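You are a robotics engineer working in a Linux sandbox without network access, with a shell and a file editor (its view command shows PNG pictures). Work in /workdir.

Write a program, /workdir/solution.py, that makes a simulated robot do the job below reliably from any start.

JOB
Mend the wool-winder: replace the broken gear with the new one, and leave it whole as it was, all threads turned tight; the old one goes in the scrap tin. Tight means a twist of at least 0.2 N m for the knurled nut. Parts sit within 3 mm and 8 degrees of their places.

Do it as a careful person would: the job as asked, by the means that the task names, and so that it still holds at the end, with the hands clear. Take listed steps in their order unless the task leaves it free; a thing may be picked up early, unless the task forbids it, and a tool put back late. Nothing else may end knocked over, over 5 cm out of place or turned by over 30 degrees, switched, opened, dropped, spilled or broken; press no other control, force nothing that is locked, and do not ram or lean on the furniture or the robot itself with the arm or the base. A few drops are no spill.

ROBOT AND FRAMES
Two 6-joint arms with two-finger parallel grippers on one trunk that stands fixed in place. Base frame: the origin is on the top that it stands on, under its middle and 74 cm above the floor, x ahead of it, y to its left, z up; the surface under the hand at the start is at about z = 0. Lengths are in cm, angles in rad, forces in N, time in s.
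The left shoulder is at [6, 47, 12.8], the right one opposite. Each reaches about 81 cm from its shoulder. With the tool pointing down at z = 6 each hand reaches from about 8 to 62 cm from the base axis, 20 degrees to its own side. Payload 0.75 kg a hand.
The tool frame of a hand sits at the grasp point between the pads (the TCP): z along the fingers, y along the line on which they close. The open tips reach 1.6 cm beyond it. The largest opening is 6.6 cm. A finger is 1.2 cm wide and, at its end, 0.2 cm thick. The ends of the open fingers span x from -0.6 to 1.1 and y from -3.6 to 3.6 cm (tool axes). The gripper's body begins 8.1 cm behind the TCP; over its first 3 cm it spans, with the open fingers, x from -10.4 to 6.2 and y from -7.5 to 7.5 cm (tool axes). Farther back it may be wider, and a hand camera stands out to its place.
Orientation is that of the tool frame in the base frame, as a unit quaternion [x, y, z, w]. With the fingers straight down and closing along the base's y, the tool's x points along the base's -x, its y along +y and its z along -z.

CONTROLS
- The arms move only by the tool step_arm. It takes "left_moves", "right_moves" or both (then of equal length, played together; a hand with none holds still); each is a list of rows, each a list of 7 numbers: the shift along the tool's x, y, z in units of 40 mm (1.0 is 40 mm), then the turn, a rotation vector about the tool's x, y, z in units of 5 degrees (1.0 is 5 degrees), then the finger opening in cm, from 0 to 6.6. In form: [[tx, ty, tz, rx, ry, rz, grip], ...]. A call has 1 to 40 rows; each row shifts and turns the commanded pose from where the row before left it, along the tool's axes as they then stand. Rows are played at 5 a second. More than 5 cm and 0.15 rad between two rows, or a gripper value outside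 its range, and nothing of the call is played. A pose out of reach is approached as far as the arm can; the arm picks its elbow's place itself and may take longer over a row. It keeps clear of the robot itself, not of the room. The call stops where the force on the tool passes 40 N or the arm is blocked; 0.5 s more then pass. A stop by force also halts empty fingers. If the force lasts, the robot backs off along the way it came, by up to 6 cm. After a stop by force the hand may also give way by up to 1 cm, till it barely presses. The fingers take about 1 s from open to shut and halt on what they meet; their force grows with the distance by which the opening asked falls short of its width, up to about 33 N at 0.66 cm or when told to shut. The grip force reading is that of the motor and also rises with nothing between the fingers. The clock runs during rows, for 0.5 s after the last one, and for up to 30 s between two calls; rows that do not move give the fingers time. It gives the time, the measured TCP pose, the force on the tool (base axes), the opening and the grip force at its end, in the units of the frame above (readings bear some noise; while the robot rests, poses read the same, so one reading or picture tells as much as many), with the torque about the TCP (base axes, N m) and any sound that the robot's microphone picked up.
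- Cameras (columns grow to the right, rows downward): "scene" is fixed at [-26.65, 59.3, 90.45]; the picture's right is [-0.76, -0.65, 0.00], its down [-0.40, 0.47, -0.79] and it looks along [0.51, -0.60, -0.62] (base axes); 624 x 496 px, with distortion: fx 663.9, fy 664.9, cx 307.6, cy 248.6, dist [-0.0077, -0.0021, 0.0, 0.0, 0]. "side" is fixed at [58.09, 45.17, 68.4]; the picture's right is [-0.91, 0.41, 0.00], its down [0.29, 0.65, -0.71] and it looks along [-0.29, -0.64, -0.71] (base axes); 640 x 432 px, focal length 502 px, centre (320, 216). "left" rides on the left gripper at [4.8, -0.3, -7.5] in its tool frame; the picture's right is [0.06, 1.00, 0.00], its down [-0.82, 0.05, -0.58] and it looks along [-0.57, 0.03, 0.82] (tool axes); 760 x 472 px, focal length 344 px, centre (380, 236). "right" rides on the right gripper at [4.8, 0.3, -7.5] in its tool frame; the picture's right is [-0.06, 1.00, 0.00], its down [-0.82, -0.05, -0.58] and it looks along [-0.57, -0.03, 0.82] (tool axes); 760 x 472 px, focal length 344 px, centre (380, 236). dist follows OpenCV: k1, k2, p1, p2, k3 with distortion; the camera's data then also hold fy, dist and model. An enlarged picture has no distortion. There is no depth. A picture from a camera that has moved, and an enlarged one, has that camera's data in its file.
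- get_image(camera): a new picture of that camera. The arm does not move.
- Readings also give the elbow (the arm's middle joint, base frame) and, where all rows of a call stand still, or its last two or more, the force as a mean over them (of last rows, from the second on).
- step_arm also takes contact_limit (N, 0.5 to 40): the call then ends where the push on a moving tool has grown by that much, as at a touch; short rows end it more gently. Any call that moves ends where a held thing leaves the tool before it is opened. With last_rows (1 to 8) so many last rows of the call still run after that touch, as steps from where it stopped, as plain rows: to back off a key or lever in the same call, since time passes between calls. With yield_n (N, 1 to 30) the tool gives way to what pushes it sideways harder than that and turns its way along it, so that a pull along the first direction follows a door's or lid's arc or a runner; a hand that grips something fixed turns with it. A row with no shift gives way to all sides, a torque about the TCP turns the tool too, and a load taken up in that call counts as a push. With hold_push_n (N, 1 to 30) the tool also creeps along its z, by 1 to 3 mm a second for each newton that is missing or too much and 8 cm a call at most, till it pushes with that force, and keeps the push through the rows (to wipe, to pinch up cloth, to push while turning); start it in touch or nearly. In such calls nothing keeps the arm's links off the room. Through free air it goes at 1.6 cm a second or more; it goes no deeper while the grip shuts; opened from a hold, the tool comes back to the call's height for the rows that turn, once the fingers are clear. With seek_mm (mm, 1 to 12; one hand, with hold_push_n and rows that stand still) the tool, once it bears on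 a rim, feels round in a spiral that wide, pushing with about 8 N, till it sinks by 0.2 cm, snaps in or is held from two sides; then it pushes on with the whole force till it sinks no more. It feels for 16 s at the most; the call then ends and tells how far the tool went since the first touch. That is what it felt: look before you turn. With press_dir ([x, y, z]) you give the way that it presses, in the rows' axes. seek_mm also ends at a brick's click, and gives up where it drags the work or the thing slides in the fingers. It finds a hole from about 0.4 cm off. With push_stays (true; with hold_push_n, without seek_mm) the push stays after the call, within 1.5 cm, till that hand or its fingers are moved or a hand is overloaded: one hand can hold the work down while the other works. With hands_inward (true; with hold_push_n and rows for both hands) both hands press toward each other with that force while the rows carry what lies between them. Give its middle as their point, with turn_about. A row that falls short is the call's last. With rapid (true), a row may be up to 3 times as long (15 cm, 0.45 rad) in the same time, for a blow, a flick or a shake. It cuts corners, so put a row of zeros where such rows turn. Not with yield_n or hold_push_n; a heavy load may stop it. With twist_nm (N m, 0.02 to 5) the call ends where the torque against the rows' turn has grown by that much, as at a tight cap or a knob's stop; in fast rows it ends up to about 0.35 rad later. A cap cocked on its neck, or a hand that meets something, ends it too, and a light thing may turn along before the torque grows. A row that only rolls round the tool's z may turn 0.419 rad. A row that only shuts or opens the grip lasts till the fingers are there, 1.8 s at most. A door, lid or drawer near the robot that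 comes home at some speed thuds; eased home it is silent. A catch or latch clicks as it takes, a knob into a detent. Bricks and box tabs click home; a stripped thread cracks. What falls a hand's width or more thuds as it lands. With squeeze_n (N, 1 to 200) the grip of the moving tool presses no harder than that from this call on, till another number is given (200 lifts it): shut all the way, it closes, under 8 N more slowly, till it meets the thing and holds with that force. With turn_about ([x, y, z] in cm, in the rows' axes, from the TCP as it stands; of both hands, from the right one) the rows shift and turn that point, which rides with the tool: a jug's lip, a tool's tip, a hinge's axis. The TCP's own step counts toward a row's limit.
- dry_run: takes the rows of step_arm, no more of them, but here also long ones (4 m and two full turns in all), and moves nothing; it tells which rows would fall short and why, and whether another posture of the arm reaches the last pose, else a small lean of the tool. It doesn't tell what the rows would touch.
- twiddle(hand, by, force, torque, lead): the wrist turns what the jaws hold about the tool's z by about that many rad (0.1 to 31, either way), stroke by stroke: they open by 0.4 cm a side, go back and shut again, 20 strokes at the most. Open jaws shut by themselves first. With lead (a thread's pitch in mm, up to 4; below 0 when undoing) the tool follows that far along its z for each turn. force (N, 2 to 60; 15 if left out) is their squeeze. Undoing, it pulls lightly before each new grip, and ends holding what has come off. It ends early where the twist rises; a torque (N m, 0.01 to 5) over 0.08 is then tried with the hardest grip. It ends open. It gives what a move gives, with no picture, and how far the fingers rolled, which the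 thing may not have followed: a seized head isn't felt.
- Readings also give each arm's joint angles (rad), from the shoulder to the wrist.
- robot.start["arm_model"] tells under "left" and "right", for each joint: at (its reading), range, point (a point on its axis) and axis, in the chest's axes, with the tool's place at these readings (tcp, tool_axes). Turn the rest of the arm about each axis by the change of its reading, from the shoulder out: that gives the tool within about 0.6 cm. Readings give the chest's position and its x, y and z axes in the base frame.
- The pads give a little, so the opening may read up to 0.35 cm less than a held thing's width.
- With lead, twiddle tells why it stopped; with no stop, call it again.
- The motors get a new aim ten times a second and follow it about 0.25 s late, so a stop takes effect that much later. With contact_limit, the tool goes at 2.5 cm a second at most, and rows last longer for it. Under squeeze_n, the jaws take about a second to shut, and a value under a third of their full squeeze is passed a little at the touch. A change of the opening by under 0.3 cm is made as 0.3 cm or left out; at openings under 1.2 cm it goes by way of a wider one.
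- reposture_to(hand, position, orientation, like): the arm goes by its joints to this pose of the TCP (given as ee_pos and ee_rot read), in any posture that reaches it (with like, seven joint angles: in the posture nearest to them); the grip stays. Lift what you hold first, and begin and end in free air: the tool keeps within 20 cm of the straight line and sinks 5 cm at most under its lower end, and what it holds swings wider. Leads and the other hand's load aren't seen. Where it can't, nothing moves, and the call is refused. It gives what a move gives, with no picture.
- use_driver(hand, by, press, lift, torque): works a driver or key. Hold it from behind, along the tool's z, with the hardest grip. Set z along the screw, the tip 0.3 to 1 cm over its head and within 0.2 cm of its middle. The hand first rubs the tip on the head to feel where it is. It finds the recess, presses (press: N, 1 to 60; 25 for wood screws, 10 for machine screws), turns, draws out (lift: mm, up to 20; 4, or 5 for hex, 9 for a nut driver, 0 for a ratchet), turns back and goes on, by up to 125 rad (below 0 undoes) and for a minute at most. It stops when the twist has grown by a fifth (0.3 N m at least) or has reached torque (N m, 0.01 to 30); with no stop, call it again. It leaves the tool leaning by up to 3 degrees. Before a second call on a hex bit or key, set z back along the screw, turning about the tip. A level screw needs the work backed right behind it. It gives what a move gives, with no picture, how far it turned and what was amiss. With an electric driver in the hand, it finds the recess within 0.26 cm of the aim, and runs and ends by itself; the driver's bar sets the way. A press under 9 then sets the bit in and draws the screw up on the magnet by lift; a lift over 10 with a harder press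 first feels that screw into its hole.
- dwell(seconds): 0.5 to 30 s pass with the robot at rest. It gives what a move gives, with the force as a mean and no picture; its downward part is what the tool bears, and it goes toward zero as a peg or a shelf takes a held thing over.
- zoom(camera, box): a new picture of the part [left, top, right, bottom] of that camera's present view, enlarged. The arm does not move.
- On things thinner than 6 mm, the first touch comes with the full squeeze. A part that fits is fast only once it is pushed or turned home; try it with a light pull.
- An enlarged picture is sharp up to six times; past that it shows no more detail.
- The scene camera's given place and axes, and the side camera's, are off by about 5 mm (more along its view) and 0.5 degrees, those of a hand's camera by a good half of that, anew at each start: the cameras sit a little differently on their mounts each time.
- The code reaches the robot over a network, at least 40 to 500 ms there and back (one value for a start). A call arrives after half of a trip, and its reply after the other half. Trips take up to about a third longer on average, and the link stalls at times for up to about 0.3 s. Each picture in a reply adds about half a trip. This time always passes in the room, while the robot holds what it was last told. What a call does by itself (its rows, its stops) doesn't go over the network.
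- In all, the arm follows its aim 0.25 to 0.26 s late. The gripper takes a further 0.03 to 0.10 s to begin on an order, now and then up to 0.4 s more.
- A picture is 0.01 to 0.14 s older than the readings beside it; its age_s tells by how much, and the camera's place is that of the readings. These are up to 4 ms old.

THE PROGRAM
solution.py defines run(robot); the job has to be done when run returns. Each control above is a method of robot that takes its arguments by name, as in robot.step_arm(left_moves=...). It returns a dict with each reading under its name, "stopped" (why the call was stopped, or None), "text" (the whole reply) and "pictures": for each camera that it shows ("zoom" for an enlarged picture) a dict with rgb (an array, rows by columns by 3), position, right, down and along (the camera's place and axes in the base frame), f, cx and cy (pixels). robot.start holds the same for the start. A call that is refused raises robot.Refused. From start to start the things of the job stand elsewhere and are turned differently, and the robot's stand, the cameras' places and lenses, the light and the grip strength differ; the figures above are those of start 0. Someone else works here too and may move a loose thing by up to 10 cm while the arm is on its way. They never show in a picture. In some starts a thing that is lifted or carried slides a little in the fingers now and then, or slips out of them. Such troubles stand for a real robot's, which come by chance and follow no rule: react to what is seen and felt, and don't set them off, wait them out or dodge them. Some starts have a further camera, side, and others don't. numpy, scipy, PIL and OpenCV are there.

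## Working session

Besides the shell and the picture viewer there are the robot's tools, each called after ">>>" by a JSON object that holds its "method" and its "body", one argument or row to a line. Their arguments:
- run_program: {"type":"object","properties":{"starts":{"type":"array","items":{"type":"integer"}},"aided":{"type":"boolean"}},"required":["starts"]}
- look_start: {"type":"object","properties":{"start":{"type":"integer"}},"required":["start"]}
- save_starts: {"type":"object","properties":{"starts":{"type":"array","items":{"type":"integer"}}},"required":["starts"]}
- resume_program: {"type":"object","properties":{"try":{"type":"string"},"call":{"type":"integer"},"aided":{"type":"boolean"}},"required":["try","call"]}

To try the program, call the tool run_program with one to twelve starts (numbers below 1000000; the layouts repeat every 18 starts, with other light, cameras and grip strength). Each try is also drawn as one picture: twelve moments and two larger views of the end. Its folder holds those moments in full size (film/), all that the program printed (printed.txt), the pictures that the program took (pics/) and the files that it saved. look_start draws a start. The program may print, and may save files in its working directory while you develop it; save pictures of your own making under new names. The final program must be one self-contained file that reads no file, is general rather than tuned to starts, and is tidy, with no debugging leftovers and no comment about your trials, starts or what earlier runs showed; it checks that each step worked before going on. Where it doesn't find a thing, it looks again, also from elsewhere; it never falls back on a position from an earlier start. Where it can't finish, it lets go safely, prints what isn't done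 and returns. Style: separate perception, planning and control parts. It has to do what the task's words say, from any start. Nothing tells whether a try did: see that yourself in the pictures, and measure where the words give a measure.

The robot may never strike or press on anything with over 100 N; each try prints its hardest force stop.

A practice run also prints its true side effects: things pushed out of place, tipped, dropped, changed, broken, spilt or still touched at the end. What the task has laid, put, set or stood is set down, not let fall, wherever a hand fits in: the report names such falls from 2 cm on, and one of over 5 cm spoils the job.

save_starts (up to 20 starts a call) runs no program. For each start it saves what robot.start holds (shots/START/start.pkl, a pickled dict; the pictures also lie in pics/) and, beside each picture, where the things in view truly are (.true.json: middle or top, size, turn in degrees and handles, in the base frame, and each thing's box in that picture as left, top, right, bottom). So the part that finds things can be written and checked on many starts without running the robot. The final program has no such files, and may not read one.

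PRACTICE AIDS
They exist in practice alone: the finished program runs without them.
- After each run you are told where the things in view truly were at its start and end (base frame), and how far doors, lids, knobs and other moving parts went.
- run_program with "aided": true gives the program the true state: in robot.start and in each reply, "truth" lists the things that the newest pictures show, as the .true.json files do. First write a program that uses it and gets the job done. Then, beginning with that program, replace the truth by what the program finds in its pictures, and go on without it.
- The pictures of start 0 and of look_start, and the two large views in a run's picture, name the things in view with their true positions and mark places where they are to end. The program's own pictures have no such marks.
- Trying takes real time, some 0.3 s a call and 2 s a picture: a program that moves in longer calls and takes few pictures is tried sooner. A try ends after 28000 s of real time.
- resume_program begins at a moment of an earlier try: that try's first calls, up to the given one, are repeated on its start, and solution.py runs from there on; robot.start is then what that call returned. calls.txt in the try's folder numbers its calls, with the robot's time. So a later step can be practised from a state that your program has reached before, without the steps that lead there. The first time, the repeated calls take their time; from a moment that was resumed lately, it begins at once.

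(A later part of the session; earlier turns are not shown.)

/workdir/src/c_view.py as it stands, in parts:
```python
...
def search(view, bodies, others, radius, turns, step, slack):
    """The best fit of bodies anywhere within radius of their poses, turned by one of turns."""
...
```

```bash
cd /workdir && cat src/j_skills.py; cat src/b_model.py
```

```text
# ======================================================================================
# Control: the skills of the two arms
# ======================================================================================

STROKE, NUT_GAP = 2.8, 3.6      # a stroke on a nut runs between these rolls of the wrist; the opening between strokes
TIGHT = 0.27                    # N m, with a margin for the noise of the reading
FEEL = [(0.0, 0.0)] * 2 + [radius * rot_z(angle)[:2, 0] for radius, first in ((0.12, 0.0), (0.22, 0.6))
                           for angle in first + circle(5) * 2]


class Hands:
    """Takes, carries, fits and turns the parts."""

    def __init__(self, robot):
        self.link, self.bench = Link(robot), Bench()
        self.arms = [Arm(self.link, "left"), Arm(self.link, "right")]
        self.eyes = Eyes(self.link, self.arms, self.bench)
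        self.at_work = []

    def other(self, arm):
        return self.arms[arm is self.arms[0]]

    def fly(self, arm, goal, alone=True):
        """Go through free air to a pose, or to just above it. The other arm makes way first."""
        other = self.other(arm)
        if alone:
            self.rest(other)
            self.eyes.roll_call()
        if arm not in self.at_work:
            self.at_work.append(arm)
        arm.travel(plan_route(arm, goal, self.bench.obstacles() + [hand_at(other.pose, other.gap)]))

    def rest(self, arm):
        if arm in self.at_work:
            self.fly(arm, resting_pose(arm), alone=False)
            self.at_work.remove(arm)

    def line_up(self, arm, thing, goal, within=FINE):
        """Look at a thing and correct until the hand is at goal(), a pose that depends on what is seen."""
        for attempt in range(6):
            self.eyes.watch(arm, thing)
            miss = arm.miss(goal())
            if is_within(miss, within, 1.6 + 0.3 * attempt):
                return
            arm.settle(goal(), within if np.linalg.norm(miss[:3]) < 1.5 else ROUGH)
        raise Trouble("the hand does not come to rest where it should")

    # ---- looking ----

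    def stand_by(self, arm):
        """Find where a hand's camera sits, and take the arm out of the fixed cameras' view."""
        seen = arm.calibrate_mount()
        arm.travel(arm.chain.between(arm.pose, resting_pose(arm)))
        if not (seen or arm.calibrate_mount()):
            raise Trouble("a hand's camera does not show its fingers")

    def look_round(self):
        """Survey the bench with a fixed camera, or else with a hand's camera from high above."""
        if any(self.eyes.survey(view, 0.002) for view in self.eyes.fixed_views()):
            return
        for arm in self.arms:
            self.fly(arm, viewpoint(arm, self.bench.base.pose.p, 30))
            if self.eyes.survey(arm.look(), 0.05):
                return
        raise Trouble("no camera shows the winder on its board")

    def take_bearings(self, arm):
        self.fly(arm, viewpoint(arm, self.bench.base.pose([-5.0, 0.0, 0.0]), 18))
        self.eyes.watch(arm, self.bench.base)

    def look_down_on(self, spot, height, sought):
        arm = nearer(self.arms, spot)
        arm.grip = arm.grip if arm.load else OPEN
        self.fly(arm, viewpoint(arm, spot, spot[2] + height))
        view = self.eyes.look(arm)
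        self.eyes.review_around(arm, view, spot, sought)
        return view

    def hunt(self, thing):
        """Look for a thing where it was last, and then ever further from there. A find is checked from near by."""
        bench, last, unseen = self.bench, thing.pose, search_area(self.bench, self.arms)
        spot = start = np.array([*last(thing.middle)[:2], unseen[0, 2]])
        if isinstance(thing, Part):
            thing.place = None
        while len(unseen):
            view = self.look_down_on(spot, 14, thing)
            if self.eyes.find(view, thing, spot, 14, HINT):
                middle = thing.pose(thing.middle)
                if self.eyes.find(self.look_down_on(middle, 9, thing), thing, middle, max(3, thing.radius), PROOF):
                    if isinstance(thing, Part):
                        thing.place = bench.whereabouts(thing)
                    return
            thing.pose, distance = last, np.linalg.norm(unseen - spot, axis=1)
            unseen = unseen[(distance > 4) & ~((distance < 13) & self.eyes.shows(view, unseen, thing))]
            spot = next_spot(unseen, start)
        raise Trouble("a thing is nowhere to be seen")

    # ---- taking ----

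    def reach_for(self, arm, part, grasp, gap):
        """Bring the open fingers round a part."""
        def ready():
            tool = part.pose @ grasp
            return tool.shifted(grasp.depth(tool, part) * grasp.way_out(tool))

        arm.grasp, arm.grip = grasp, gap
        self.fly(arm, ready())
        self.line_up(arm, part, ready)
        goal = part.pose @ grasp
        out = grasp.way_out(goal)
        arm.slide(out @ arm.miss(goal)[:3], stride=0.9, line=goal, along=out)
        if out @ arm.miss(goal)[:3] < -0.35:
            raise Trouble(f"the fingers do not get round the {part.name}")
        self.eyes.watch(arm, part)
        arm.settle(part.pose @ grasp, (0.09, 0.2, 0.02), tries=4)

    def grip(self, arm, part):
        arm.set_grip(0.0, squeeze_n=part.squeeze)
        if not arm.holds():
            raise Trouble(f"the fingers have missed the {part.name}")

    def withdraw(self, arm, part):
        """Take the open fingers away from a part."""
        tool = arm.pose
        arm.slide(arm.grasp.depth(tool, part) + 0.1, stride=2.0, force=8, line=tool, along=arm.grasp.way_out(tool))

    def take(self, part, move):
        arm, screwed = move.arm, part.fit == "thread" and part.place == "seat"
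        part.tried.append(part.pose.R @ move.grasp.R)
        self.link.sounds.clear()
        if screwed:
            self.loosen(arm, part)
        self.reach_for(arm, part, move.grasp, move.grasp.opening())
        hold, top = arm.pose.inv() @ part.pose, arm.pose.p[2] + rise_from(part)
        hold.p[1] -= hold(move.grasp([0.0, move.grasp.aside, 0.0]))[1]
        self.grip(arm, part)
        if move.hold:
            self.pull_off(arm, part, move.hold)
        elif screwed:
            self.lift_nut(arm, part)
        for way in (UP, move.grasp.way_out(arm.pose), UP):
            if arm.slide(max(top - arm.pose.p[2], 0.0), stride=0.7, force=8, along=way):
                break
            arm.wiggle(0.4, 0.03)
        else:
            raise Trouble(f"the {part.name} does not come free")
        if not arm.holds():
            raise Trouble(f"the {part.name} has stayed behind")
        arm.load, arm.hold, arm.first_hold, part.place = part, hold, hold, "hand"
        self.bench.reserved.pop(part, None)
        self.eyes.look(arm)
        part.tried.clear()
        if move.hold:
            self.rest(self.other(arm))

    def press_with_tips(self, arm, pose, force):
        """Come to a pose on the winder along the shut fingers, and press down there."""
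        arm.grip = 0.0
        self.fly(arm, backed_off(pose, BACK_OFF).shifted(0.8 * UP), alone=False)
        self.line_up(arm, self.bench.base, lambda: backed_off(pose, BACK_OFF / 2).shifted(0.8 * UP), ROUGH)
        self.line_up(arm, self.bench.base, lambda: pose.shifted(0.5 * UP), ROUGH)
        arm.slide(-2.5, stride=0.4, force=force, line=pose)

    def pull_off(self, arm, part, hold):
        """Pull a gripped part off its shaft while the other hand keeps the winder down."""
        helper = self.other(arm)
        self.press_with_tips(helper, hold, 20)
        popped = arm.slide(1.6, stride=0.2, force=30, sound="pop")
        part.fast = not popped or (arm.force[2] < -14 and "pop" not in self.link.sounds)
        if part.fast:
            arm.relax()
        helper.back_off()
        if part.fast:
            raise Trouble(f"the {part.name} does not come off")

    # ---- putting ----

    def put(self, arm, target):
        part = arm.load

        def tool(height, aside=(0.0, 0.0)):
            pose = target.pose.shifted([*aside, height])
            if part.teeth and target.place == "seat":
                now = np.clip(wrap((arm.pose @ arm.hold).yaw - pose.yaw), -0.1, 0.1)
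                pose = pose @ flat(0, 0, 0, now + wrap(self.bench.mesh() - now, part.teeth.pitch))
            return pose @ arm.hold.inv()

        if target.place == "tin":
            self.fly(arm, tool(9.0))
            self.eyes.watch(arm, target.anchor)
        self.fly(arm, tool(target.clear + 0.6))
        if target.entry:
            if target.clear > target.entry:
                self.line_up(arm, target.anchor, lambda: tool(target.clear + 0.5), ROUGH)
            self.insert(arm, target, tool)
            part.fast = part.fit == "push"
        else:
            self.eyes.look(arm)
            arm.settle(tool(target.clear + 0.3), ROUGH, tries=3)
            arm.slide(tool(-1.2).p[2] - arm.pose.p[2], stride=0.4, line=tool(0.0))
            if self.height(arm, target) > 1.0:
                raise Trouble(f"something is in the way of the {part.name}")
        self.release(arm, target.place)

    def height(self, arm, target):
        return (arm.pose @ arm.hold).p[2] - target.pose.p[2]

    def insert(self, arm, target, tool):
        """Lower a part onto its pin or into its hole; where it catches, lift it and try a little to the side."""
        over = target.entry + 0.25
        for aside in FEEL:
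            self.line_up(arm, target.anchor, lambda: tool(over, aside), EXACT)
            arm.slide(target.entry - 0.5 - self.height(arm, target), stride=0.4)
            self.eyes.watch(arm, target.anchor)
            if self.height(arm, target) < target.entry - 0.22 and self.bring_home(arm, target):
                return
            if not arm.slide(over + 0.2 - self.height(arm, target), stride=0.5, force=8):
                break
        raise Trouble(f"the {arm.load.name} does not go in")

    def bring_home(self, arm, target):
        """Push a part that has entered all the way down, shaking it where it sticks."""
        part = arm.load
        for shake in (0.0, 0.3, 0.5, 0.7):
            if shake:
                arm.wiggle(shake, 0.1 if part.teeth else 0.02)
            arm.slide(-self.height(arm, target) - 0.8, stride=0.4, force=4 + 6 * shake, resume=shake > 0, sound="snap")
            self.eyes.watch(arm, target.anchor)
            if part.fit == "push" and self.height(arm, target) < 0.45:
                arm.slide(-1.5, stride=0.2, force=32, resume=True, sound="snap")
            if ("snap" in self.link.sounds) if part.fit == "push" else (self.height(arm, target) < 0.2):
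                return True
        self.eyes.watch(arm, target.anchor)
        return self.height(arm, target) < 0.1

    def release(self, arm, place):
        part = arm.load
        arm.relax()
        part.pose, part.place, arm.load = arm.pose @ arm.hold, place, None
        part.fast |= part.fit == "push" and place == "seat" and "snap" in self.link.sounds
        arm.set_grip(arm.grasp.opening(place))
        self.withdraw(arm, part)
        if arm.grasp.regular:
            self.eyes.watch(arm, part)
        else:
            self.hunt(part)

    def let_go(self, arm):
        """Lower what a hand holds onto whatever is under it, and take the hand away."""
        if arm.load:
            arm.slide(-arm.pose.p[2], stride=0.7)
            arm.relax()
            arm.load = None
            arm.set_grip(arm.grasp.opening())
            arm.back_off()
        self.rest(arm)

    # ---- nuts ----

    def reach_for_stroke(self, arm, nut, roll):
        yaw = arm.chain.bearing(nut.pose.p) + roll
        self.reach_for(arm, nut, grasp_on(nut, yaw - nut.pose.yaw, 0.0), NUT_GAP)

    def centre_on(self, arm, nut, within):
        """Bring the wrist's axis onto that of the nut, so that the fingers drag nothing as they turn."""
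        self.eyes.watch(arm, nut)
        goal = nut.pose @ grasp_on(nut, yaw_and_lean(arm.pose)[0] - nut.pose.yaw, 0.0)
        if np.hypot(*arm.miss(goal)[:2]) > 1.1:
            raise Trouble(f"the {nut.name} is no longer between the fingers")
        arm.settle(goal, within, tries=4)

    def swing_back(self, arm, nut, roll):
        arm.set_grip(NUT_GAP)
        self.centre_on(arm, nut, (0.25, 0.4, 0.05))
        arm.roll_to(roll)
        self.centre_on(arm, nut, (0.08, 0.15, 0.015))

    def loosen(self, arm, nut):
        """Undo a nut until it no longer rises."""
        self.reach_for_stroke(arm, nut, -STROKE)
        for _ in range(9):
            last = self.bench.height(nut) > NUT_FREE - 0.08
            self.grip(arm, nut)
            arm.roll_to(STROKE)
            if last:
                break
            self.swing_back(arm, nut, -STROKE)
        arm.set_grip(NUT_GAP)
        self.withdraw(arm, nut)

    def lift_nut(self, arm, nut):
        """Lift a gripped nut a little, and see that the winder does not come with it."""
        start, seated = arm.pose, nut.pose
        arm.slide(0.5, stride=0.25)
        nut.pose = seated.shifted(arm.pose.p - start.p)
        self.eyes.watch(arm, self.bench.base)
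        if arm.pose.p[2] < start.p[2] + 0.22:
            nut.pose = seated
            raise Trouble(f"the {nut.name} is still on its thread")

    def tighten(self, nut):
        """Run a nut down, slowly towards the end, and then turn it tight."""
        arm = nearer(self.arms, nut.pose.p)
        self.reach_for_stroke(arm, nut, STROKE)
        for _ in range(12):
            self.grip(arm, nut)
            per_row = 0.41 if self.bench.height(nut) > 0.3 else 0.16
            twist = self.turn_on(arm) if arm.roll_to(0.35 - STROKE, per_row, twist_nm=0.1) else 0.0
            if twist > TIGHT:
                break
            self.swing_back(arm, nut, STROKE)
        else:
            raise Trouble(f"the {nut.name} does not get tight")
        arm.set_grip(NUT_GAP)
        arm.learn_roll()
        self.withdraw(arm, nut)
        self.eyes.watch(arm, nut)
        if self.bench.height(nut) > 0.3:
            raise Trouble(f"the {nut.name} has jammed above the bridge")
        print(f"The {nut.name} is tight, at {twist:.2f} N m.")

    def turn_on(self, arm):
        """Turn a snug nut on in small steps. Gives the twist that has been reached."""
        twists = [0.0]
        while len(twists) < 7 and np.mean(twists[-2:]) < TIGHT + 0.06:
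            arm.roll_to(arm.roll - 0.05)
            twists.append(arm.twist)
        return np.mean(sorted(twists)[-2:])


# ======================================================================================
# The things on the bench. The winder's frame has x along its base towards the yarn
# guide and z up from the table; each part's frame is at the foot of its own axis.
# ======================================================================================

BOARD_Z, BASE_TOP, GEAR_Z, GEAR_TOP, BRIDGE_TOP, HUB_TOP = 0.9, 2.5, 2.7, 3.9, 5.0, 6.7
NUT_X, LARGE_X, IDLER_X, SMALL_X, GUIDE_X, BRIDGE_X = (-12.0, 8.11), -7.11, -1.06, 3.19, 12.31, 0.1
NUT_FREE = 0.57          # how far above its seat a nut rests when it is off the thread
TIN_AT, TIN_FLOOR, HOLDER_AT = (-22.5, 0.5), 0.4, (19.5, 1.0)


class Teeth:
    """The ring of teeth round a gear's top face."""

    def __init__(self, count, x, z):
        self.count, self.centre = count, np.array([x, 0.0, z])
        self.root, self.tip = 0.15 * count - 0.37, 0.15 * count + 0.25
        self.pitch = 2 * np.pi / count

    def solids(self, colour):
        x, _, z = self.centre
        return [Round("any", z - 1.2, z - 0.01, self.tip, at=(x, 0), edges=False), Spot(colour, z, self.root, (x, 0))]


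IDLER_TEETH, LARGE_TEETH, SMALL_TEETH = Teeth(16, 0, 1.2), Teeth(24, LARGE_X, GEAR_TOP), Teeth(12, SMALL_X, GEAR_TOP)


def hub_solids(teeth):
    at = teeth.centre[:2]
    return [Round("slate", GEAR_TOP, HUB_TOP, 0.89, at=at, bevel=0.25), Round("steel", HUB_TOP, 7.5, 0.5, at=at),
            Round("steel", 7.5, 7.8, 0.5, 0.38, at=at)]


def base_solids():
    solids = [Block("green", (-14.5, -5.2, 1.5), (14.5, 5.2, BASE_TOP), bevel=0.45),
              Round("post", BASE_TOP, 4.2, 0.89, at=(GUIDE_X, 0)), Spot("hole", 4.2, 0.43, (GUIDE_X, 0)),
              Round("any", BASE_TOP, 4.9, 0.38, at=(IDLER_X, 0), edges=False)]
    for x in NUT_X:
        solids += [Round("post", BASE_TOP, 4.2, 0.79, at=(x, 0)), Round("steel", 4.2, 6.06, 0.3, at=(x, 0), bevel=0.1)]
    for teeth in (LARGE_TEETH, SMALL_TEETH):
        solids += teeth.solids("slate") + hub_solids(teeth)
    return solids


def tin_solids():
    solids = [Block("steel", (-5, -5, 0), (5, 5, TIN_FLOOR), edges=False)]
    for way in (-1, 1):
        for order in (1, -1):
            for colour, half, z0, z1 in ((None, 5.0, 0.0, 2.7), ("steel", 3.9, 2.7, 2.8)):
                corners = np.sort([(way * 4.7, -half)[::order], (way * 5.0, half)[::order]], 0)
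                solids.append(Block(colour, (*corners[0], z0), (*corners[1], z1)))
    return solids


BOARD = [Block("board", (-35.2, -25.2, BOARD_Z - 0.01), (35.2, 25.2, BOARD_Z)),
         Block("wood", (-36.0, -26.0, -2.0), (36.0, 26.0, BOARD_Z - 0.01), edges=False)]
RAILS = [Block("wood", (at - 0.5, -3.4, BOARD_Z), (at + 0.5, 2.6, BOARD_Z + 1)) for at in (-5, 7)]
LEAFLET = [Block("white", (-21.0, 0.0, -0.2), (21.0, 30.0, 0.0))]
LEAFLET_AT = Pose([0.0, 6.3, BOARD_Z], rot([1.08, 0.0, 0.0]))
HOLDER = [Round("wood", 0.0, 2.4, 1.3), Spot("hole", 2.4, 0.43)]
HOLDER_SEAT = 0.4


class Part(Body):
    """A part of the winder, with the measures for taking it and for putting it on its seat."""

    def __init__(self, name, solids, seat, entry, width, tips, handles, rights, rests, tumbles, clear=None, sides=24,
                 pad=0.3, squeeze=200, fit="loose", teeth=None, grips=None, most_pitch=0.6):
        super().__init__(solids)
        self.name, self.fit, self.teeth = name, fit, teeth
        self.seat = Pose([seat[0], 0.0, seat[1]])
        self.entry = entry                # height above the seat at which it meets what it slides onto
        self.clear = clear or entry       # height above the seat at which it may move sideways
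        self.rest = NUT_FREE if fit == "thread" else 0.0
        self.sides = sides                # the number of equal turns about its axis that leave it the same

        self.width, self.squeeze = width, squeeze
        self.tips, self.pad = tips, pad   # in its regular grasp: the finger tips' height, its axis along the tool's x
        self.grips = circle(sides) if grips is None else grips    # the turns at which the fingers can take it so
        self.most_pitch = most_pitch      # how far the tool may then lean

        self.rests = rests                # the turns from upright in which it can rest on level ground
        self.tumbles = tumbles            # further ones, in which it may lean on something
        self.handles = handles            # x, z, width and number of sides of the places by which it can then be taken
        self.rights = rights              # the tilt from which it is sure to settle upright; None if it cannot stand

        self.fast = fit == "push"         # whether it has snapped onto its shaft
        self.place = "seat"               # or "board", "hand", "holder", "tin", "astray", or None while it is lost
        self.tried = []                   # the tool's orientations in which it has not been got hold of

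    @property
    def creases(self):
        return self.place in (None, "astray")


def tilts(axis, degrees):
    return [np.radians(angle) * np.eye(3)[axis] for angle in degrees]


def make_parts():
    over, half_over = tilts(1, (30, 60, 80, 110, 150)), tilts(1, (25, 55))

    def bore(radius):
        return Spot("hole", -0.004, radius)

    def gear(name, colour):
        return Part(name, IDLER_TEETH.solids(colour) + [Spot("hole", 1.205, 0.43)], (IDLER_X, GEAR_Z), entry=2.2,
                    clear=5.2, width=5.25, tips=0.2, sides=16, squeeze=20, teeth=IDLER_TEETH, most_pitch=0.4,
                    handles=[(0, 0.7, 5.25, 16)], rights=0.8, rests=tilts(1, (0, 90)), tumbles=half_over)

    def nut(name, x):
        return Part(name, [Round("brass", 0, 1.29, 1.3), Spot("hole", 1.29, 0.32), bore(0.32)], (x, BRIDGE_TOP),
                    entry=1.06, width=2.5, tips=0.25, pad=0.08, fit="thread", most_pitch=0.0,
                    handles=[(0, 0.7, 2.5, 24)], rights=0.8, rests=tilts(1, (0, 90)), tumbles=half_over)

    holes = [(IDLER_X, 0.47), (GUIDE_X, 0.45), (LARGE_X, 0.97), (SMALL_X, 0.97)] + [(x, 0.38) for x in NUT_X]
    bridge = [Block("cream", (-13.6, -1.6, 0), (13.6, 1.6, 0.8))]
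    bridge += [Spot("hole", 0.8, r, (x - BRIDGE_X, 0)) for x, r in holes]
    guide = [Round("steel", 0, 2.0, 0.39), Round("steel", 2.0, 2.32, 0.78), Round("steel", 2.32, 5.97, 0.39),
             Round("blue", 5.97, 6.25, 0.9), Round("blue", 6.25, 7.0, 0.5, edges=False),
             Round("blue", 7.0, 8.6, 0.87, bevel=0.28)]
    crank = [Round("red", 0, 2.0, 1.28, bevel=0.28), Block("red", (-5.2, -0.78, 0), (0, 0.78, 0.8), bevel=0.16),
             Round("knob", 0.8, 2.15, 0.54, 0.89, at=(-4.4, 0)),
             Round("knob", 1.72, 3.6, 0.88, at=(-4.4, 0), bevel=0.43), bore(0.5)]
    cone = [Round("orange", 0, 6.97, 2.105, 1.56), Spot("hole", 6.97, 1.16), bore(1.16)]
    turntable = [Round("cream", 0, 1.0, 2.9), Round("cream", 1.0, 4.0, 1.05, bevel=0.3), bore(0.5)]
    parts = [
        Part("cone", cone, (SMALL_X, 7.7), entry=3.0, width=3.55, tips=3.7, squeeze=15,
             handles=[(0, 4.7, 3.5, 24), (0, 5.8, 3.3, 24), (0, 3.2, 3.7, 24)], rights=0.3,
             rests=tilts(1, (0, 94.5, 180)), tumbles=over),
        Part("guide", guide, (GUIDE_X, 3.0), entry=2.0, width=1.65, tips=7.1,
             handles=[(0, 7.8, 1.65, 24), (0, 4.15, 0.75, 24), (0, 0.5, 0.75, 24)], rights=None,
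             rests=tilts(1, [89]), tumbles=over[:4]),
        Part("turntable", turntable, (SMALL_X, HUB_TOP), entry=1.15, width=2.05, tips=1.6, grips=circle(12), fit="push",
             handles=[(0, 3.0, 2.05, 24), (0, 0.5, 5.75, 24)], rights=0.9, rests=tilts(1, (0, 124, 180)), tumbles=over),
        Part("crank", crank, (LARGE_X, HUB_TOP), entry=1.15, width=2.5, tips=0.25, sides=1, fit="push",
             grips=np.add.outer(circle(2), [-0.3, 0.0, 0.3]).ravel(),
             handles=[(-4.4, 2.7, 1.72, 24), (0, 1.2, 2.5, 24), (-2.5, 0.4, 1.55, 2)], rights=0.45,
             rests=tilts(0, (0, 90, -90)) + tilts(1, [160]),
             tumbles=tilts(0, (30, 60, 120, 150, -30, -60, -120, -150)) + tilts(1, (-30, 30, 60))),
        nut("crank's nut", NUT_X[0]), nut("guide's nut", NUT_X[1]),
        Part("bridge", bridge, (BRIDGE_X, 4.2), entry=2.5, clear=3.7, width=3.15, tips=0.1, sides=1, grips=circle(2),
             most_pitch=0.4, handles=[(x, 0.4, 3.15, 2) for x in (0, -2.5, 2.5, -5, 5, -9, 9)], rights=0.0,
             rests=tilts(0, [0]), tumbles=tilts(1, (-22, -11, 11, 22)) + tilts(0, (-35, 35))),
        gear("broken gear", "yellow"), gear("new gear", "white")]
    return {part.name: part for part in parts}
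```

```bash
cd /workdir && cat dev/hooks.py; cat dbg.py; cat build.sh; cat dev/t.py; cat lg.sh ev.sh; df -h /workdir | tail -1; ls runs/038_start100 runs/040_start104
```

```text
import pickle as _pk, time as _t, traceback as _tb
np.set_printoptions(precision=2,suppress=True,linewidth=220)
CALLS=[0]; _LOG=open('log.txt','w'); VIEWS=[]; JOB=[None]
def log(*a): print('#%d'%CALLS[0],*a,file=_LOG,flush=True)
_call=Link.call; _PICS={}
def _logged(self,name,**kw):
    CALLS[0]+=1; r=_call(self,name,**kw); _PICS.update(r.get('pictures') or {})
    extra=[l for l in r['text'].split('\n') if not any(l.startswith(k) for k in ('time:','left_','right_','chest ','left joints','right joints','taken','stops so far')) and l!=r['stopped']]
    if name not in('get_image','zoom') and (extra or r['stopped']): log('   !!',name,{k:v for k,v in kw.items() if 'moves' not in k},'|',r['stopped'],'|',' / '.join(extra))
    if r['stopped'] and 'left the tool' in r['stopped']:
        for arm in self.arms:
            if arm.load:
                log('SLIP',arm.load.name,'part at',(arm.pose@arm.hold).p,'hand',arm.pose.p)
                for cam in ('scene','side',arm.side):
                    if cam in self.robot.start['pictures']:
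                        CALLS[0]+=1; self.robot.get_image(camera=cam) if 0 else _call(self,'get_image',camera=cam); W=true_base(self)
                        log('SLIP truth',cam,[(t['centre'],W and W.inv()(t['centre']),t['tilt']) for t in truth(self,TRUE[arm.load.name])])
    return r
Link.call=_logged
TRUE={'cone':'winding cone','guide':'yarn guide','turntable':'push-on turntable','crank':'push-on crank',"crank's nut":'knurled nut',"guide's nut":'knurled nut','bridge':'bridge plate','broken gear':'broken gear','new gear':'new gear'}
def truth(link,name=None):
    T=[t for t in link.readings.get('truth',[]) if 'centre' in t]
    return T if name is None else [t for t in T if t['name']==name]
_REF={}
def true_base(link):
    T={t['name']:t for t in truth(link)}
    if 'winder base' in T:
        b=T['winder base']; c=np.array(b['centre']); k=(c[0],c[1],b['yaw'])
        if _REF.get('k')!=k:
            yaw=np.radians(b['yaw'])
            if 'large gear' in T and 'small gear' in T:
                d=np.array(T['small gear']['centre'])-T['large gear']['centre']; yaw+=np.clip(wrap(np.arctan2(d[1],d[0])-yaw),-.006,.006)
            _REF.update(k=k,W=flat(c[0],c[1],0,yaw))
        _REF['tilt']=b['tilt']
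    return _REF.get('W')
def versus(link,bench,part,pose=None):
    W=true_base(link); T=truth(link,TRUE.get(getattr(part,'name',''),'scrap tin' if part is bench.tin else '-')); part=part.at(pose or part.pose)
    if W is None or not T: return ''
    M=bench.base.pose@W.inv(); mid=part.pose(part.middle); t=min(T,key=lambda t:np.linalg.norm(M(t['centre'])-mid))
    return 'est-true %s true_in_W %s yaw %.0f/%.0f tilt %.0f/%s'%(bench.base.pose.R.T@(mid-M(t['centre'])),W.inv()(t['centre']),np.degrees(wrap(part.pose.yaw-bench.base.pose.yaw)),np.degrees(wrap(np.radians(t['yaw'])-W.yaw)),np.degrees(part.pose.lean),t['tilt'])
_FITS=[]
_fo=fit_outline
def fit_outline(*a,**k):
    f=_fo(*a,**k); _FITS.append(f); return f
def _q():
    s=' '.join('%.2f/%d'%(f.share,f.count) for f in _FITS[:7]); _FITS.clear(); return '['+s+']'
def _wrap(cls,name,after=None,before=None):
    f=getattr(cls,name)
    def g(self,*a,**k):
        if before: before(self,*a,**k)
        n=CALLS[0]
        try: r=f(self,*a,**k)
        except Trouble as t:
            if not getattr(t,'told',0): t.told=1; log('   TROUBLE in',name,t,_q())
            raise
        if after: after(self,r,n,*a,**k)
        return r
    setattr(cls,name,g)
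def _moved(b):
    k=tuple(b.base.pose.p); r=_REF.get('b')!=k; _REF['b']=k; return r
def _pp(P): return (P.p,P.R)
def _keep(self,v,n,arm):
    b=self.bench; VIEWS.append(dict(n=CALLS[0],side=arm.side,gap=arm.gap,v=[v],load=arm.load and arm.load.name,first_hold=arm.first_hold and _pp(arm.first_hold),before=_pp(v.tool),mount=_pp(arm.mount),truth=truth(self.link),given=list(self.link.readings['pictures'][arm.side]['position'])))
    if len(VIEWS)>1: _close(VIEWS[-2])
    _snap(b)
def _snap(b):
    if VIEWS and 'v' in VIEWS[-1]:
        d=VIEWS[-1]; v=d['v'][0]; d.update(camera=_pp(v.camera),tool=_pp(v.tool),parts={k:(_pp(p.pose),p.place) for k,p in b.parts.items()},fixed={k:_pp(getattr(b,k).pose) for k in('base','board','rails','leaflet','holder','tin')})
def _close(d): d.pop('v',None)
_al=Arm.look
def _look(self):
    v=_al(self); _FITS.clear(); _keep(JOB[0].eyes,v,0,self); return v
Arm.look=_look
_wrap(Eyes,'measure_load',lambda s,r,n,arm,v:(_snap(s.bench),log('   load',_q(),'hold',arm.hold.p,'d',arm.hold.p-arm.first_hold.p,'gap',arm.gap)))
_wrap(Eyes,'fix',lambda s,r,n,arm,v:(_snap(s.bench),log('   fix',arm.side[0],_q(),arm.misreading.rest[:3],np.degrees(arm.misreading.rest[3:]),np.degrees(arm.misreading.offsets[:6]).round(1),versus(s.link,s.bench,arm.load) if arm.load else '','base %s %.1f'%(s.bench.base.pose.p[:2],np.degrees(s.bench.base.pose.yaw)) if _moved(s.bench) else '','BASE TILT %s'%_REF['tilt'] if true_base(s.link) and _REF.get('tilt') else '')))
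def _nm(b,t): return getattr(t,'name','tin' if t is b.tin else 'holder')
_wrap(Eyes,'locate',lambda s,r,n,v,t,*a,**k:log('   locate',_nm(s.bench,t),'%.2f'%r[1],_q()[:30],r[0].p,versus(s.link,s.bench,t,r[0])))
_wrap(Eyes,'locate_tumbled',lambda s,r,n,v,t,*a,**k:(_q(),log('   tumbled',t.name,'%.2f'%r[1],r[0].p,versus(s.link,s.bench,t,r[0]),'cpu %.0f'%_t.process_time())))
ROLL=[]
def _rc(s):
    b=s.bench; ROLL.append(dict(n=CALLS[0]+1,parts={k:(_pp(p.pose),p.place) for k,p in b.parts.items()},fixed={k:_pp(getattr(b,k).pose) for k in('base','board','rails','leaflet','holder','tin')},hands=[(_pp(a.pose),a.gap,a.load and (a.load.name,_pp(a.pose@a.hold))) for a in s.arms])); _FITS.clear(); _PICS.clear()
    try: _rc0(s)
    finally:
        if CALLS[0]<ROLL[-1]['n']: ROLL.pop()
        else: ROLL[-1].update(truth=truth(s.link),pics=dict(_PICS)); log('   roll_call',_q())
_rc0=Eyes.roll_call; Eyes.roll_call=_rc; _wrap(Eyes,'roll_call')
_wrap(Eyes,'find',lambda s,r,n,*a:_snap(s.bench))
_wrap(Eyes,'watch',lambda s,r,n,*a:_snap(s.bench))
_wrap(Bench,'whereabouts',lambda s,r,n,p:log('  FOUND',p.name,r,p.pose.p,'lean %.0f'%np.degrees(p.pose.lean)))
_wrap(Eyes,'locate_on_seat',lambda s,r,n,v,t:(_snap(s.bench),log('   on_seat',t.name,r,_q(),'h %.2f'%s.bench.height(t),versus(s.link,s.bench,t))))
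_wrap(Eyes,'read_mesh',lambda s,r,n,v:log('   mesh %.1f |%.2f|'%(np.degrees(s.bench.mesh()),abs(s.bench.mesh_votes)),[(t['name'][0],t['yaw']) for t in truth(s.link) if t['name'] in('large gear','small gear','winder base')]))
_wrap(Eyes,'survey',lambda s,r,n,*a:log('survey',r,s.bench.board.pose.p,np.degrees(s.bench.board.pose.yaw),s.bench.base.pose.p,np.degrees(s.bench.base.pose.yaw),'gear',s.bench.parts['new gear'].pose.p))
_wrap(Arm,'calibrate_mount',lambda s,r,n:log('mount',s.side,r,_q(),s.mount.p-s.nominal_mount.p))
_wrap(Arm,'settle',lambda s,r,n,goal,*a,**k:CALLS[0]>n and log('   settle',CALLS[0]-n,s.miss(goal)[:3],'%.1fdeg'%np.degrees(np.linalg.norm(s.miss(goal)[3:]))))
_Z={}
def _ll(s,t):
    a=np.linalg.solve(s.jacobian(),difference(s.command,s.read()))
    if np.any(np.abs(a-JOINT_LAG.mean(0))>LAG_SPREAD+np.diff(JOINT_LAG,axis=0)[0]/2-.005): log('      ROLLDRIFT',s.side,(a*1000).round(),'roll %.2f'%s.roll,(t*1000).round())
_wrap(Arm,'learn_lag',None,_ll)
_wrap(Arm,'slide',lambda s,r,n,d,*a,**k:log('   slide',s.side[0],'%.2f'%d,r,CALLS[0]-n,'moved',s.pose(s.focus)-_Z['p'],'push %.0f'%s.push,'F',s.force,'gap',s.gap),lambda s,*a,**k:_Z.update(p=s.pose(s.focus)))
_wrap(Arm,'nudge',lambda s,r,n,*a,**k:s.push>4 and log('      push',s.side[0],'%.0f'%s.push,s.pose(s.focus)-_Z['q'],s.force),lambda s,*a,**k:_Z.update(q=s.pose(s.focus)))
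_wrap(Arm,'wiggle',lambda s,r,n,*a:log('   wiggle',a,s.pose(s.focus)-_Z['p'],s.force),lambda s,*a,**k:_Z.update(p=s.pose(s.focus)))
_wrap(Arm,'roll_to',lambda s,r,n,*a,**k:log('   roll %.2f'%s.chain.posture(s.read())[2],r,'lag %.3f'%(s.chain.posture(s.read())[2]-s.roll),'twist %.2f'%s.twist,s.force,s.gap,s.reading('grasp_force')))
_wrap(Arm,'set_grip',lambda s,r,n,g,**k:log('   grip',g,s.gap,s.reading('grasp_force'),s.force))
_wrap(Arm,'travel',lambda s,r,n,route:log('   travel',s.side[0],route[-1].p,'top %.1f'%max(p.p[2] for p in route),'miss',s.pose.p-route[-1].p,'t',s.link.readings['time']))
_wrap(Hands,'take',None,lambda s,p,m:log(' take',p.name,'from',p.place,m.arm.side,'pitch %.0f'%np.degrees(np.arccos(np.clip(-m.grasp.R[2,2],-1,1))),'->',m.target.place,m.target.pose.p,'' if m.grasp.regular else 'ODD w%.1f aside %.1f pick %+.0f put %+.0f tilt %.0f'%(m.grasp.width,m.grasp.aside,_sl(p.pose@m.grasp),_sl(m.target.pose@m.grasp),np.degrees(m.target.pose.lean))))
def _sl(t): return np.degrees(slant(t))*np.sign(t.R[2,0])
_wrap(Hands,'put',None,lambda s,a,t:log(' put',a.load.name,t.place))
for _n in('hunt','loosen','tighten','pull_off','release','line_up','reach_for','insert','grip','lift_nut'):
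    _wrap(Hands,_n,None,(lambda nm:lambda s,*a,**k:log('  '+nm))(_n) if _n in('hunt','loosen','tighten','pull_off','release') else None)
class _P(_pk.Pickler):
    def persistent_id(self,o):
        if isinstance(o,type) and globals().get(o.__name__) is o and o.__module__==Pose.__module__: return o.__name__
        if isinstance(o,Link): return '@link'
def save(job,tag=''):
    _P(open('state_%d.pkl'%CALLS[0],'wb')).dump(job); log('== checkpoint',tag,'time',job.hands.link.readings['time'],'cpu %.0f'%_t.process_time(),'mem',__import__('resource').getrusage(0).ru_maxrss//1024); dump()
def load(robot,run,n):
    link=Link(robot)
    class U(_pk.Unpickler):
        def persistent_load(self,k): return link if k=='@link' else globals()[k]
    CALLS[0]=n; job=U(open('/workdir/runs/%s/state_%d.pkl'%(run,n),'rb')).load(); JOB[0]=job
    new=make_parts(); link.arms=list(job.arms)
    job.bench.board=Ground(BOARD,job.bench.board.pose)
    for a in job.arms: a.__dict__.setdefault('grasp',Grasp(Pose(),a.load.width if a.load else 1)); a.__dict__.setdefault('push',0.); a.__dict__.setdefault('strain',np.zeros(6))
    for a in job.arms:
        if 'error' in a.__dict__: a.misreading=Misreading(a.chain); a.misreading.learn(a.fixed_at,a.__dict__.pop('error'),True)
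    for k,p in job.bench.parts.items():
        keep={a:p.__dict__[a] for a in('pose','place','fast','tried') if a in p.__dict__}; p.__dict__.update(new[k].__dict__); p.fast=p.fast and keep['place']=='seat'; p.__dict__.update(keep)
    for k,solids in (('base',base_solids()),('tin',tin_solids()),('holder',HOLDER)):
        b=getattr(job.bench,k); b.__dict__.update(Body(solids,b.pose).__dict__)
    return job
def dump(): _pk.dump([{k:x for k,x in d.items() if k!='v'} for d in VIEWS],open('views.pkl','wb'))
def drive(job,count=99,patience=3):
    JOB[0]=job; seen=[0]; _rec=Job.recover
    def rec(self,*a,**k):
        seen[0]+=1; log('RECOVER',a,k); save(self,'recover')
        if seen[0]>patience: raise KeyboardInterrupt
        return _rec(self,*a,**k)
    Job.recover=rec
    try:
        if CALLS[0]==0: job.get_ready(); save(job,'ready')
        while job.steps and count:
            step=job.steps[0]; log('STEP',step); job.do_next_step(); save(job,str(step)); count-=1
        if not job.steps: job.finish(); print('finished')
    except BaseException as e:
        log(_tb.format_exc()); print('ended at',job.steps[:1],repr(e))
    finally: dump(); _pk.dump(ROLL,open('roll.pkl','wb')); print('calls',CALLS[0],'recoveries',seen[0])
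DROP=dict(armed=False,names=(),rng=None,done=set())
_put=Hands.put; _play=Arm.play
def _dput(self,arm,target):
    key=(arm.load.name,len(JOB[0].steps))
    DROP['armed']=arm.load.name in DROP['names'] and arm.grasp.regular and key not in DROP['done'] and DROP['rng'].random()<DROP.get('p',1); DROP['done'].add(key)
    return _put(self,arm,target)
def _dplay(self,rows,end,**o):
    if DROP['armed'] and self.load and len(rows)>3:
        DROP['armed']=False; k=int(DROP['rng'].integers(min(4,len(rows)-2),max(min(len(rows)-1,10),3)+1)); rows=[list(r) for r in rows[:k+2]]; g=min(OPEN,self.gap+1.3)
        for r in rows[k-1:]: r[6]=g
        self.link.call('step_arm',**{self.side+'_moves':rows}); self.link.call('step_arm',**{self.side+'_moves':[self.row()]*2})
        for r in rows: self.command=self.command@Pose(np.array(r[:3])*4,rot(np.radians(np.array(r[3:6])*5)))
        self.link.call('get_image',camera='scene'); W=true_base(self.link)
        log('DROP',self.load.name,'row',k,'from',(self.pose@self.hold).p,[(t['centre'],W and W.inv()(t['centre']),t['tilt']) for t in truth(self.link,TRUE[self.load.name])])
        raise Trouble('dropped on purpose')
    return _play(self,rows,end,**o)
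Hands.put=_dput; Arm.play=_dplay
def drop_drive(job,names,count=99,patience=4,p=1,skip=()):
    JOB[0]=job; seen=[0]; _rec=Job.recover; st=job.hands.link.robot.start; out=[]
    DROP.update(names=names,p=p,rng=np.random.default_rng(int(abs(st['left_ee_pos'][0]*1000+st['right_ee_pos'][1]*77700))))
    def rec(self,*a,**k):
        seen[0]+=1; log('RECOVER',a,k); save(self,'recover')
        if seen[0]>patience: raise KeyboardInterrupt
        return _rec(self,*a,**k)
    Job.recover=rec; import builtins; pr=builtins.print
    globals()['print']=lambda *a,**k: pr(*a,**k) if 'file' in k else None
    try:
        if CALLS[0]==0: job.get_ready(); save(job,'ready')
        while job.steps and count:
            step=job.steps[0]; log('STEP',step); seen[0]=0; count-=1
            try: job.do_next_step(); out.append('%s:%d'%(step[0],seen[0]))
            except KeyboardInterrupt:
                out.append(step[0]+':FAIL'); log('STEPFAIL')
                if len(job.steps)<12 or job.bench.parts[step[0]].place=='seat': break
                for a in job.arms:
                    if a.load: a.set_grip(OPEN)
                _rec(job,False); job.steps.pop(0)
            save(job,str(step))
        if not job.steps: job.finish(); out.append('finished')
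    except BaseException as e:
        log(_tb.format_exc()); out.append(repr(e))
    finally: dump(); pr('calls',CALLS[0],*out)
import glob,pickle,sys,json,time
import numpy as np, cv2
for _f in sorted(glob.glob('/workdir/src/[a-y]_*.py')): exec(compile(open(_f).read(),_f,'exec'))
from mont import mont
import os
if os.path.exists('/workdir/v/a.png'): os.remove('/workdir/v/a.png')
np.set_printoptions(precision=2,suppress=True,linewidth=160)
def overlay(view,bodies,scale=2,box=None,spacing=0.15,gamma=1.0,at=None,half=120):
    im=(255*(view.rgb/255)**gamma).astype('uint8')
    im=cv2.resize(im,None,fx=scale,fy=scale,interpolation=cv2.INTER_CUBIC)
    for k,b in enumerate(bodies):
        if not any(s.edges and s.colour for s in b.solids): continue
        P=outline(view.camera.p,[b],[x for x in bodies if x is not b],spacing)[0]; px=view.pixels(P); px=px[view.sees(px)]
        for u in (px+.5)*scale-.5:
            cv2.circle(im,(int(round(u[0])),int(round(u[1]))),1 if scale>1.4 else 0,[(255,0,255),(0,255,255),(0,0,255),(255,0,0)][k%4],-1)
    if at is not None:
        c=np.clip(view.pixels(np.array(at,float)),half,(view.width-half,view.height-half)); box=[c[0]-half,c[1]-half,c[0]+half,c[1]+half]
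    if box: im=im[int(box[1]*scale):int(box[3]*scale),int(box[0]*scale):int(box[2]*scale)]
    return im
def truth_pose(T):
    T={t['name']:t for t in T if 'centre' in t}
    a,b=np.array(T['large gear']['centre']),np.array(T['yarn guide']['centre'])
    c=T['winder base']['centre']
    return flat(c[0],c[1],0,np.arctan2(*(b-a)[1::-1]))
def old_views(run):
    D=pickle.load(open(glob.glob(f'/workdir/runs/{run}*/log.pkl')[0],'rb')); out=[]
    for d in D['views']:
        v=View(d['pic']); v.n=d['n']; v.side=d['side']; v.gap=d['gap']; v.mount=Pose(*d['mount']); v.camera=Pose(*d['camera']); v.read=Pose(*d['read']); v.note=d.get('note')
        hide_fingers(v,v.camera@v.mount.inv(),v.gap); out.append(v)
    return out
def shot(s): return pickle.load(open(f'/workdir/shots/{s}/start.pkl','rb'))
def shot_truth(s):
    T=[]
    for c in ('scene','side','left','right'):
        try: T+=json.load(open(f'/workdir/shots/{s}/pics/000_{c}.true.json'))['things']
        except FileNotFoundError: pass
    return T
def shot_layout(s):
    T=shot_truth(s); D={t['name']:t for t in T if 'centre' in t}
    tin=[t for t in T if t['name']=='scrap tin'][0]; tin=flat(*tin.get('centre',tin.get('top'))[:2],0,np.radians(tin['yaw']))
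    b=D.get('winder board'); B=flat(*b['centre'][:2],0,np.radians(b['yaw'])) if b else tin@flat(22.5,-.5,0)
    return truth_pose(T),B,tin,D

from PIL import Image
class Run:
    """views of a new-style run: R=Run('018_start12'); v,b=R.view(n)"""
    def __init__(s,run):
        s.dir=sorted(glob.glob(f'/workdir/runs/{run}*'))[0]; s.D={d['n']:d for d in pickle.load(open(s.dir+'/views.pkl','rb'))}; s.pics=[]
        for f in sorted(glob.glob(s.dir+'/pics/*_left.json')+glob.glob(s.dir+'/pics/*_right.json'),key=lambda f:int(f.split('/')[-1].split('_')[0])):
            if 'true' not in f: s.pics.append((f,json.load(open(f))))
        k=0
        for n,d in s.D.items():
            for j in range(k,len(s.pics)):
                if (np.abs(np.array(s.pics[j][1]['position'])-d['given']).max()<.011 if 'given' in d else j>=4): d['file']=s.pics[j]; k=j+1; break
    def view(s,n):
        n=max(k for k in s.D if k<=n); d=s.D[n]; f,j=d['file']; v=View(dict(j,rgb=np.array(Image.open(f[:-5]+'.png').convert('RGB'))))
        v.n=n; v.d=d; v.camera=Pose(*d['camera']); v.tool=Pose(*d['tool']); v.gap=d['gap']; hide_fingers(v,v.tool,v.gap); b=Bench(); v.screens=[]
        for k,p in d['fixed'].items(): getattr(b,k).pose=Pose(*p)
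        for k,(p,place) in d['parts'].items(): b.parts[k].pose=Pose(*p); b.parts[k].place=place
        v.load=b.parts.get(d['load']); return v,b
    def draw(s,n,scale=1,**k):
        v,b=s.view(n); im=overlay(v,b.things()+([v.load] if v.load else []),scale,**k).copy(); cv2.putText(im,str(v.n),(5,22),0,.7,(255,255,0),2); return im
def edges_img(v,bodies,others,at,half=130,scale=2,reach=2.2,behind=None):
    im=overlay(v,[],scale).copy()
    P,out,inner,outer=outline(v.camera.p,bodies,others,0.2); k=v.sees(v.pixels(P)); P,out,inner,outer=P[k],out[k],inner[k],outer[k]
    sight,px=P-v.camera.p,v.pixels(P); normal=unit((np.cross(np.cross(sight,out),sight)@v.camera.R)[:,:2]/v.f)
    off,w=find_edges(v,px,normal,inner,outer,reach)
    for p,o,ww,nn in zip(px,off,w,normal):
        cv2.circle(im,tuple(int(x) for x in (p+.5)*scale),2,(0,255,0) if ww>0 and abs(o)<1.5 else (255,255,0) if ww>0 else (255,0,0),-1)
    c=np.clip(v.pixels(np.array(at,float)),half,(v.width-half,v.height-half)); box=[c[0]-half,c[1]-half,c[0]+half,c[1]+half]
    return im[int(box[1]*scale):int(box[3]*scale),int(box[0]*scale):int(box[2]*scale)]
#!/bin/bash
cd /workdir
if [ -n "$1" ]; then cat src/[a-z]_*.py dev/hooks.py "$1" > solution.py; else cat src/[a-z]_*.py > solution.py; fi
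python3 -m py_compile solution.py
def run(robot): drive(Job(robot),patience=8)
#!/bin/bash
# lg.sh run from to : compact log
awk -v a=$2 -v b=$3 '{n=substr($1,2)+0} $1 ~ /^#/ && n>=a && n<=b' $(ls -d /workdir/runs/$1 /workdir/runs/$1_* 2>/dev/null | head -1)/log.txt | sed -E 's/(fix . \[[^]]*\]) \[[^]]*\] \[[^]]*\] \[[^]]*\]/\1/; s/ +/ /g; s/\[ /[/g; s/the commanded pose is now the measured one//' | cut -c1-${4:-170}
#!/bin/bash
./lg.sh $1 ${2:-0} ${3:-99999} 400 | python3 -c "
import sys,re
last='';seen={};pend=[];prev=None;n=0
for l in sys.stdin:
    l=l.rstrip()
    m=re.search(r'est-true (\[.*?\]) true_in_W (\[.*?\]).*tilt \d+/(\d+)',l)
    if m: last='err%s W%s t%s'%m.groups()
    if not re.search(r'STEP|DROP|FOUND|TROUBLE| take |SLIP |!!',l) or 'on purpose' in l or 'twist_nm' in l or 'heard' in l and 'None' in l: continue
    if 'FOUND' in l: l=re.sub(r'\[.*?\] ','',l)+' '+last
    if 'DROP' in l: l=re.sub(r'\(\[[^]]*\], array','',l); l=re.sub(r'row \d+ from \[\S+ \S+ (\S+) ?\]',r'z\1',l)
    if ' take ' in l: l=re.sub(r'\[.*?\] ?','',l)
    l=re.sub(r'(\d\.\d)\d',r'\1',l).replace(' ]',']')
    k=re.sub(r'[-\d. ]','',l)
    if 'STEP (' in l: seen={}; pend=[l]; continue
    if ' take ' in l and 'ODD' not in l and pend: continue
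    seen[k]=seen.get(k,0)+1
    if seen[k]>2: n+=1; continue
    if n: print('   ..%d'%n)
    for p in pend: print(p)
    pend=[];n=0; print(l[:${4:-130}])
"
/dev/vda        252G  6.8G   75G   9% /
runs/038_start100:
calls.txt
film
film.png
log.txt
pics
printed.txt
solution.py
state_1020.pkl
state_1022.pkl
state_1024.pkl
state_121.pkl
state_14.pkl
state_174.pkl
state_226.pkl
state_246.pkl
state_329.pkl
state_424.pkl
state_459.pkl
state_521.pkl
state_567.pkl
state_60.pkl
state_616.pkl
state_656.pkl
state_691.pkl
state_748.pkl
state_816.pkl
state_876.pkl
state_920.pkl
state_963.pkl
views.pkl

runs/040_start104:
calls.txt
film
film.png
log.txt
pics
printed.txt
roll.pkl
solution.py
state_1002.pkl
state_1066.pkl
state_1068.pkl
state_1070.pkl
state_121.pkl
state_14.pkl
state_175.pkl
state_233.pkl
state_333.pkl
state_435.pkl
state_470.pkl
state_49.pkl
state_516.pkl
state_562.pkl
state_627.pkl
state_657.pkl
state_717.pkl
state_783.pkl
state_853.pkl
state_898.pkl
state_952.pkl
views.pkl
```

```bash
cd /workdir && cat > t13.py <<'E'
import glob,re,sys,collections
import numpy as np
R=collections.defaultdict(list)
for pat in sys.argv[1:]:
  for f in sorted(glob.glob(f'runs/{pat}*/log.txt')):
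    step=None; rel=False; takes=collections.Counter()
    for l in open(f):
        if 'STEP (' in l: step=eval(l.split('STEP ')[1]); rel=False
        if ' release' in l: rel=True
        if ' take ' in l and step: takes[step]+=1; rel=False
        m=re.search(r'on_seat (.*?) (True|False) (\[.*?\]) h (\S+)',l)
        if m and step and step[1] in('seat','checked','tight') and (rel or step[1]=='checked') and m[1]==step[0]:
            R[step].append((float(m[4]),f.split('/')[1],l.split()[0]))
    rep={k:v for k,v in takes.items() if v>1}
    if rep: print(f.split('/')[1],rep)
for k,v in R.items():
    h=np.array([x[0] for x in v]); print(k,len(h),'mean %.2f sd %.2f'%(h.mean(),h.std()),sorted(v)[-3:],min(v))
E
python3 t13.py 038 040 036
```

```text
038_start100 {("crank's nut", 'board'): 2}
038_start101 {('turntable', 'seat'): 2}
038_start104 {('cone', 'seat'): 2}
038_start108 {('broken gear', 'tin'): 2, ('cone', 'checked'): 2}
038_start109 {("crank's nut", 'board'): 2, ('broken gear', 'tin'): 2}
038_start110 {('new gear', 'seat'): 2}
036_start9007 {('broken gear', 'tin'): 2}
036_start9030 {('cone', 'seat'): 9}
('new gear', 'seat') 15 mean 0.02 sd 0.03 [(0.04, '038_start107', '#472'), (0.04, '040_start114', '#517'), (0.07, '038_start104', '#524')] (-0.02, '038_start102', '#518')
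('bridge', 'seat') 16 mean 0.01 sd 0.02 [(0.03, '040_start104', '#627'), (0.04, '038_start103', '#578'), (0.06, '038_start104', '#571')] (-0.03, '038_start101', '#583')
("crank's nut", 'seat') 16 mean 0.63 sd 0.03 [(0.66, '038_start107', '#552'), (0.68, '038_start103', '#614'), (0.68, '038_start109', '#661')] (0.58, '038_start100', '#656')
("guide's nut", 'seat') 16 mean 0.62 sd 0.03 [(0.65, '038_start105', '#637'), (0.66, '038_start109', '#715'), (0.67, '036_start9030', '#629')] (0.56, '038_start103', '#676')
('guide', 'seat') 16 mean 0.10 sd 0.06 [(0.15, '038_start100', '#876'), (0.18, '036_start9030', '#864'), (0.21, '038_start109', '#888')] (0.0, '038_start103', '#855')
('crank', 'seat') 16 mean 0.03 sd 0.06 [(0.08, '038_start103', '#902'), (0.1, '038_start102', '#885'), (0.14, '036_start9007', '#933')] (-0.14, '038_start101', '#897')
('turntable', 'seat') 16 mean 0.07 sd 0.03 [(0.09, '038_start105', '#917'), (0.1, '038_start101', '#949'), (0.15, '038_start107', '#878')] (0.03, '038_start103', '#953')
('cone', 'seat') 15 mean 0.07 sd 0.09 [(0.17, '038_start102', '#969'), (0.18, '038_start108', '#975'), (0.29, '038_start106', '#938')] (-0.06, '038_start103', '#1019')
('guide', 'checked') 15 mean 0.10 sd 0.10 [(0.17, '038_start110', '#948'), (0.19, '038_start109', '#1025'), (0.25, '040_start114', '#968')] (-0.1, '040_start104', '#1068')
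('cone', 'checked') 30 mean 0.16 sd 0.14 [(0.36, '038_start108', '#1037'), (0.37, '038_start108', '#1035'), (0.38, '038_start108', '#1033')] (-0.07, '038_start103', '#1023')
```

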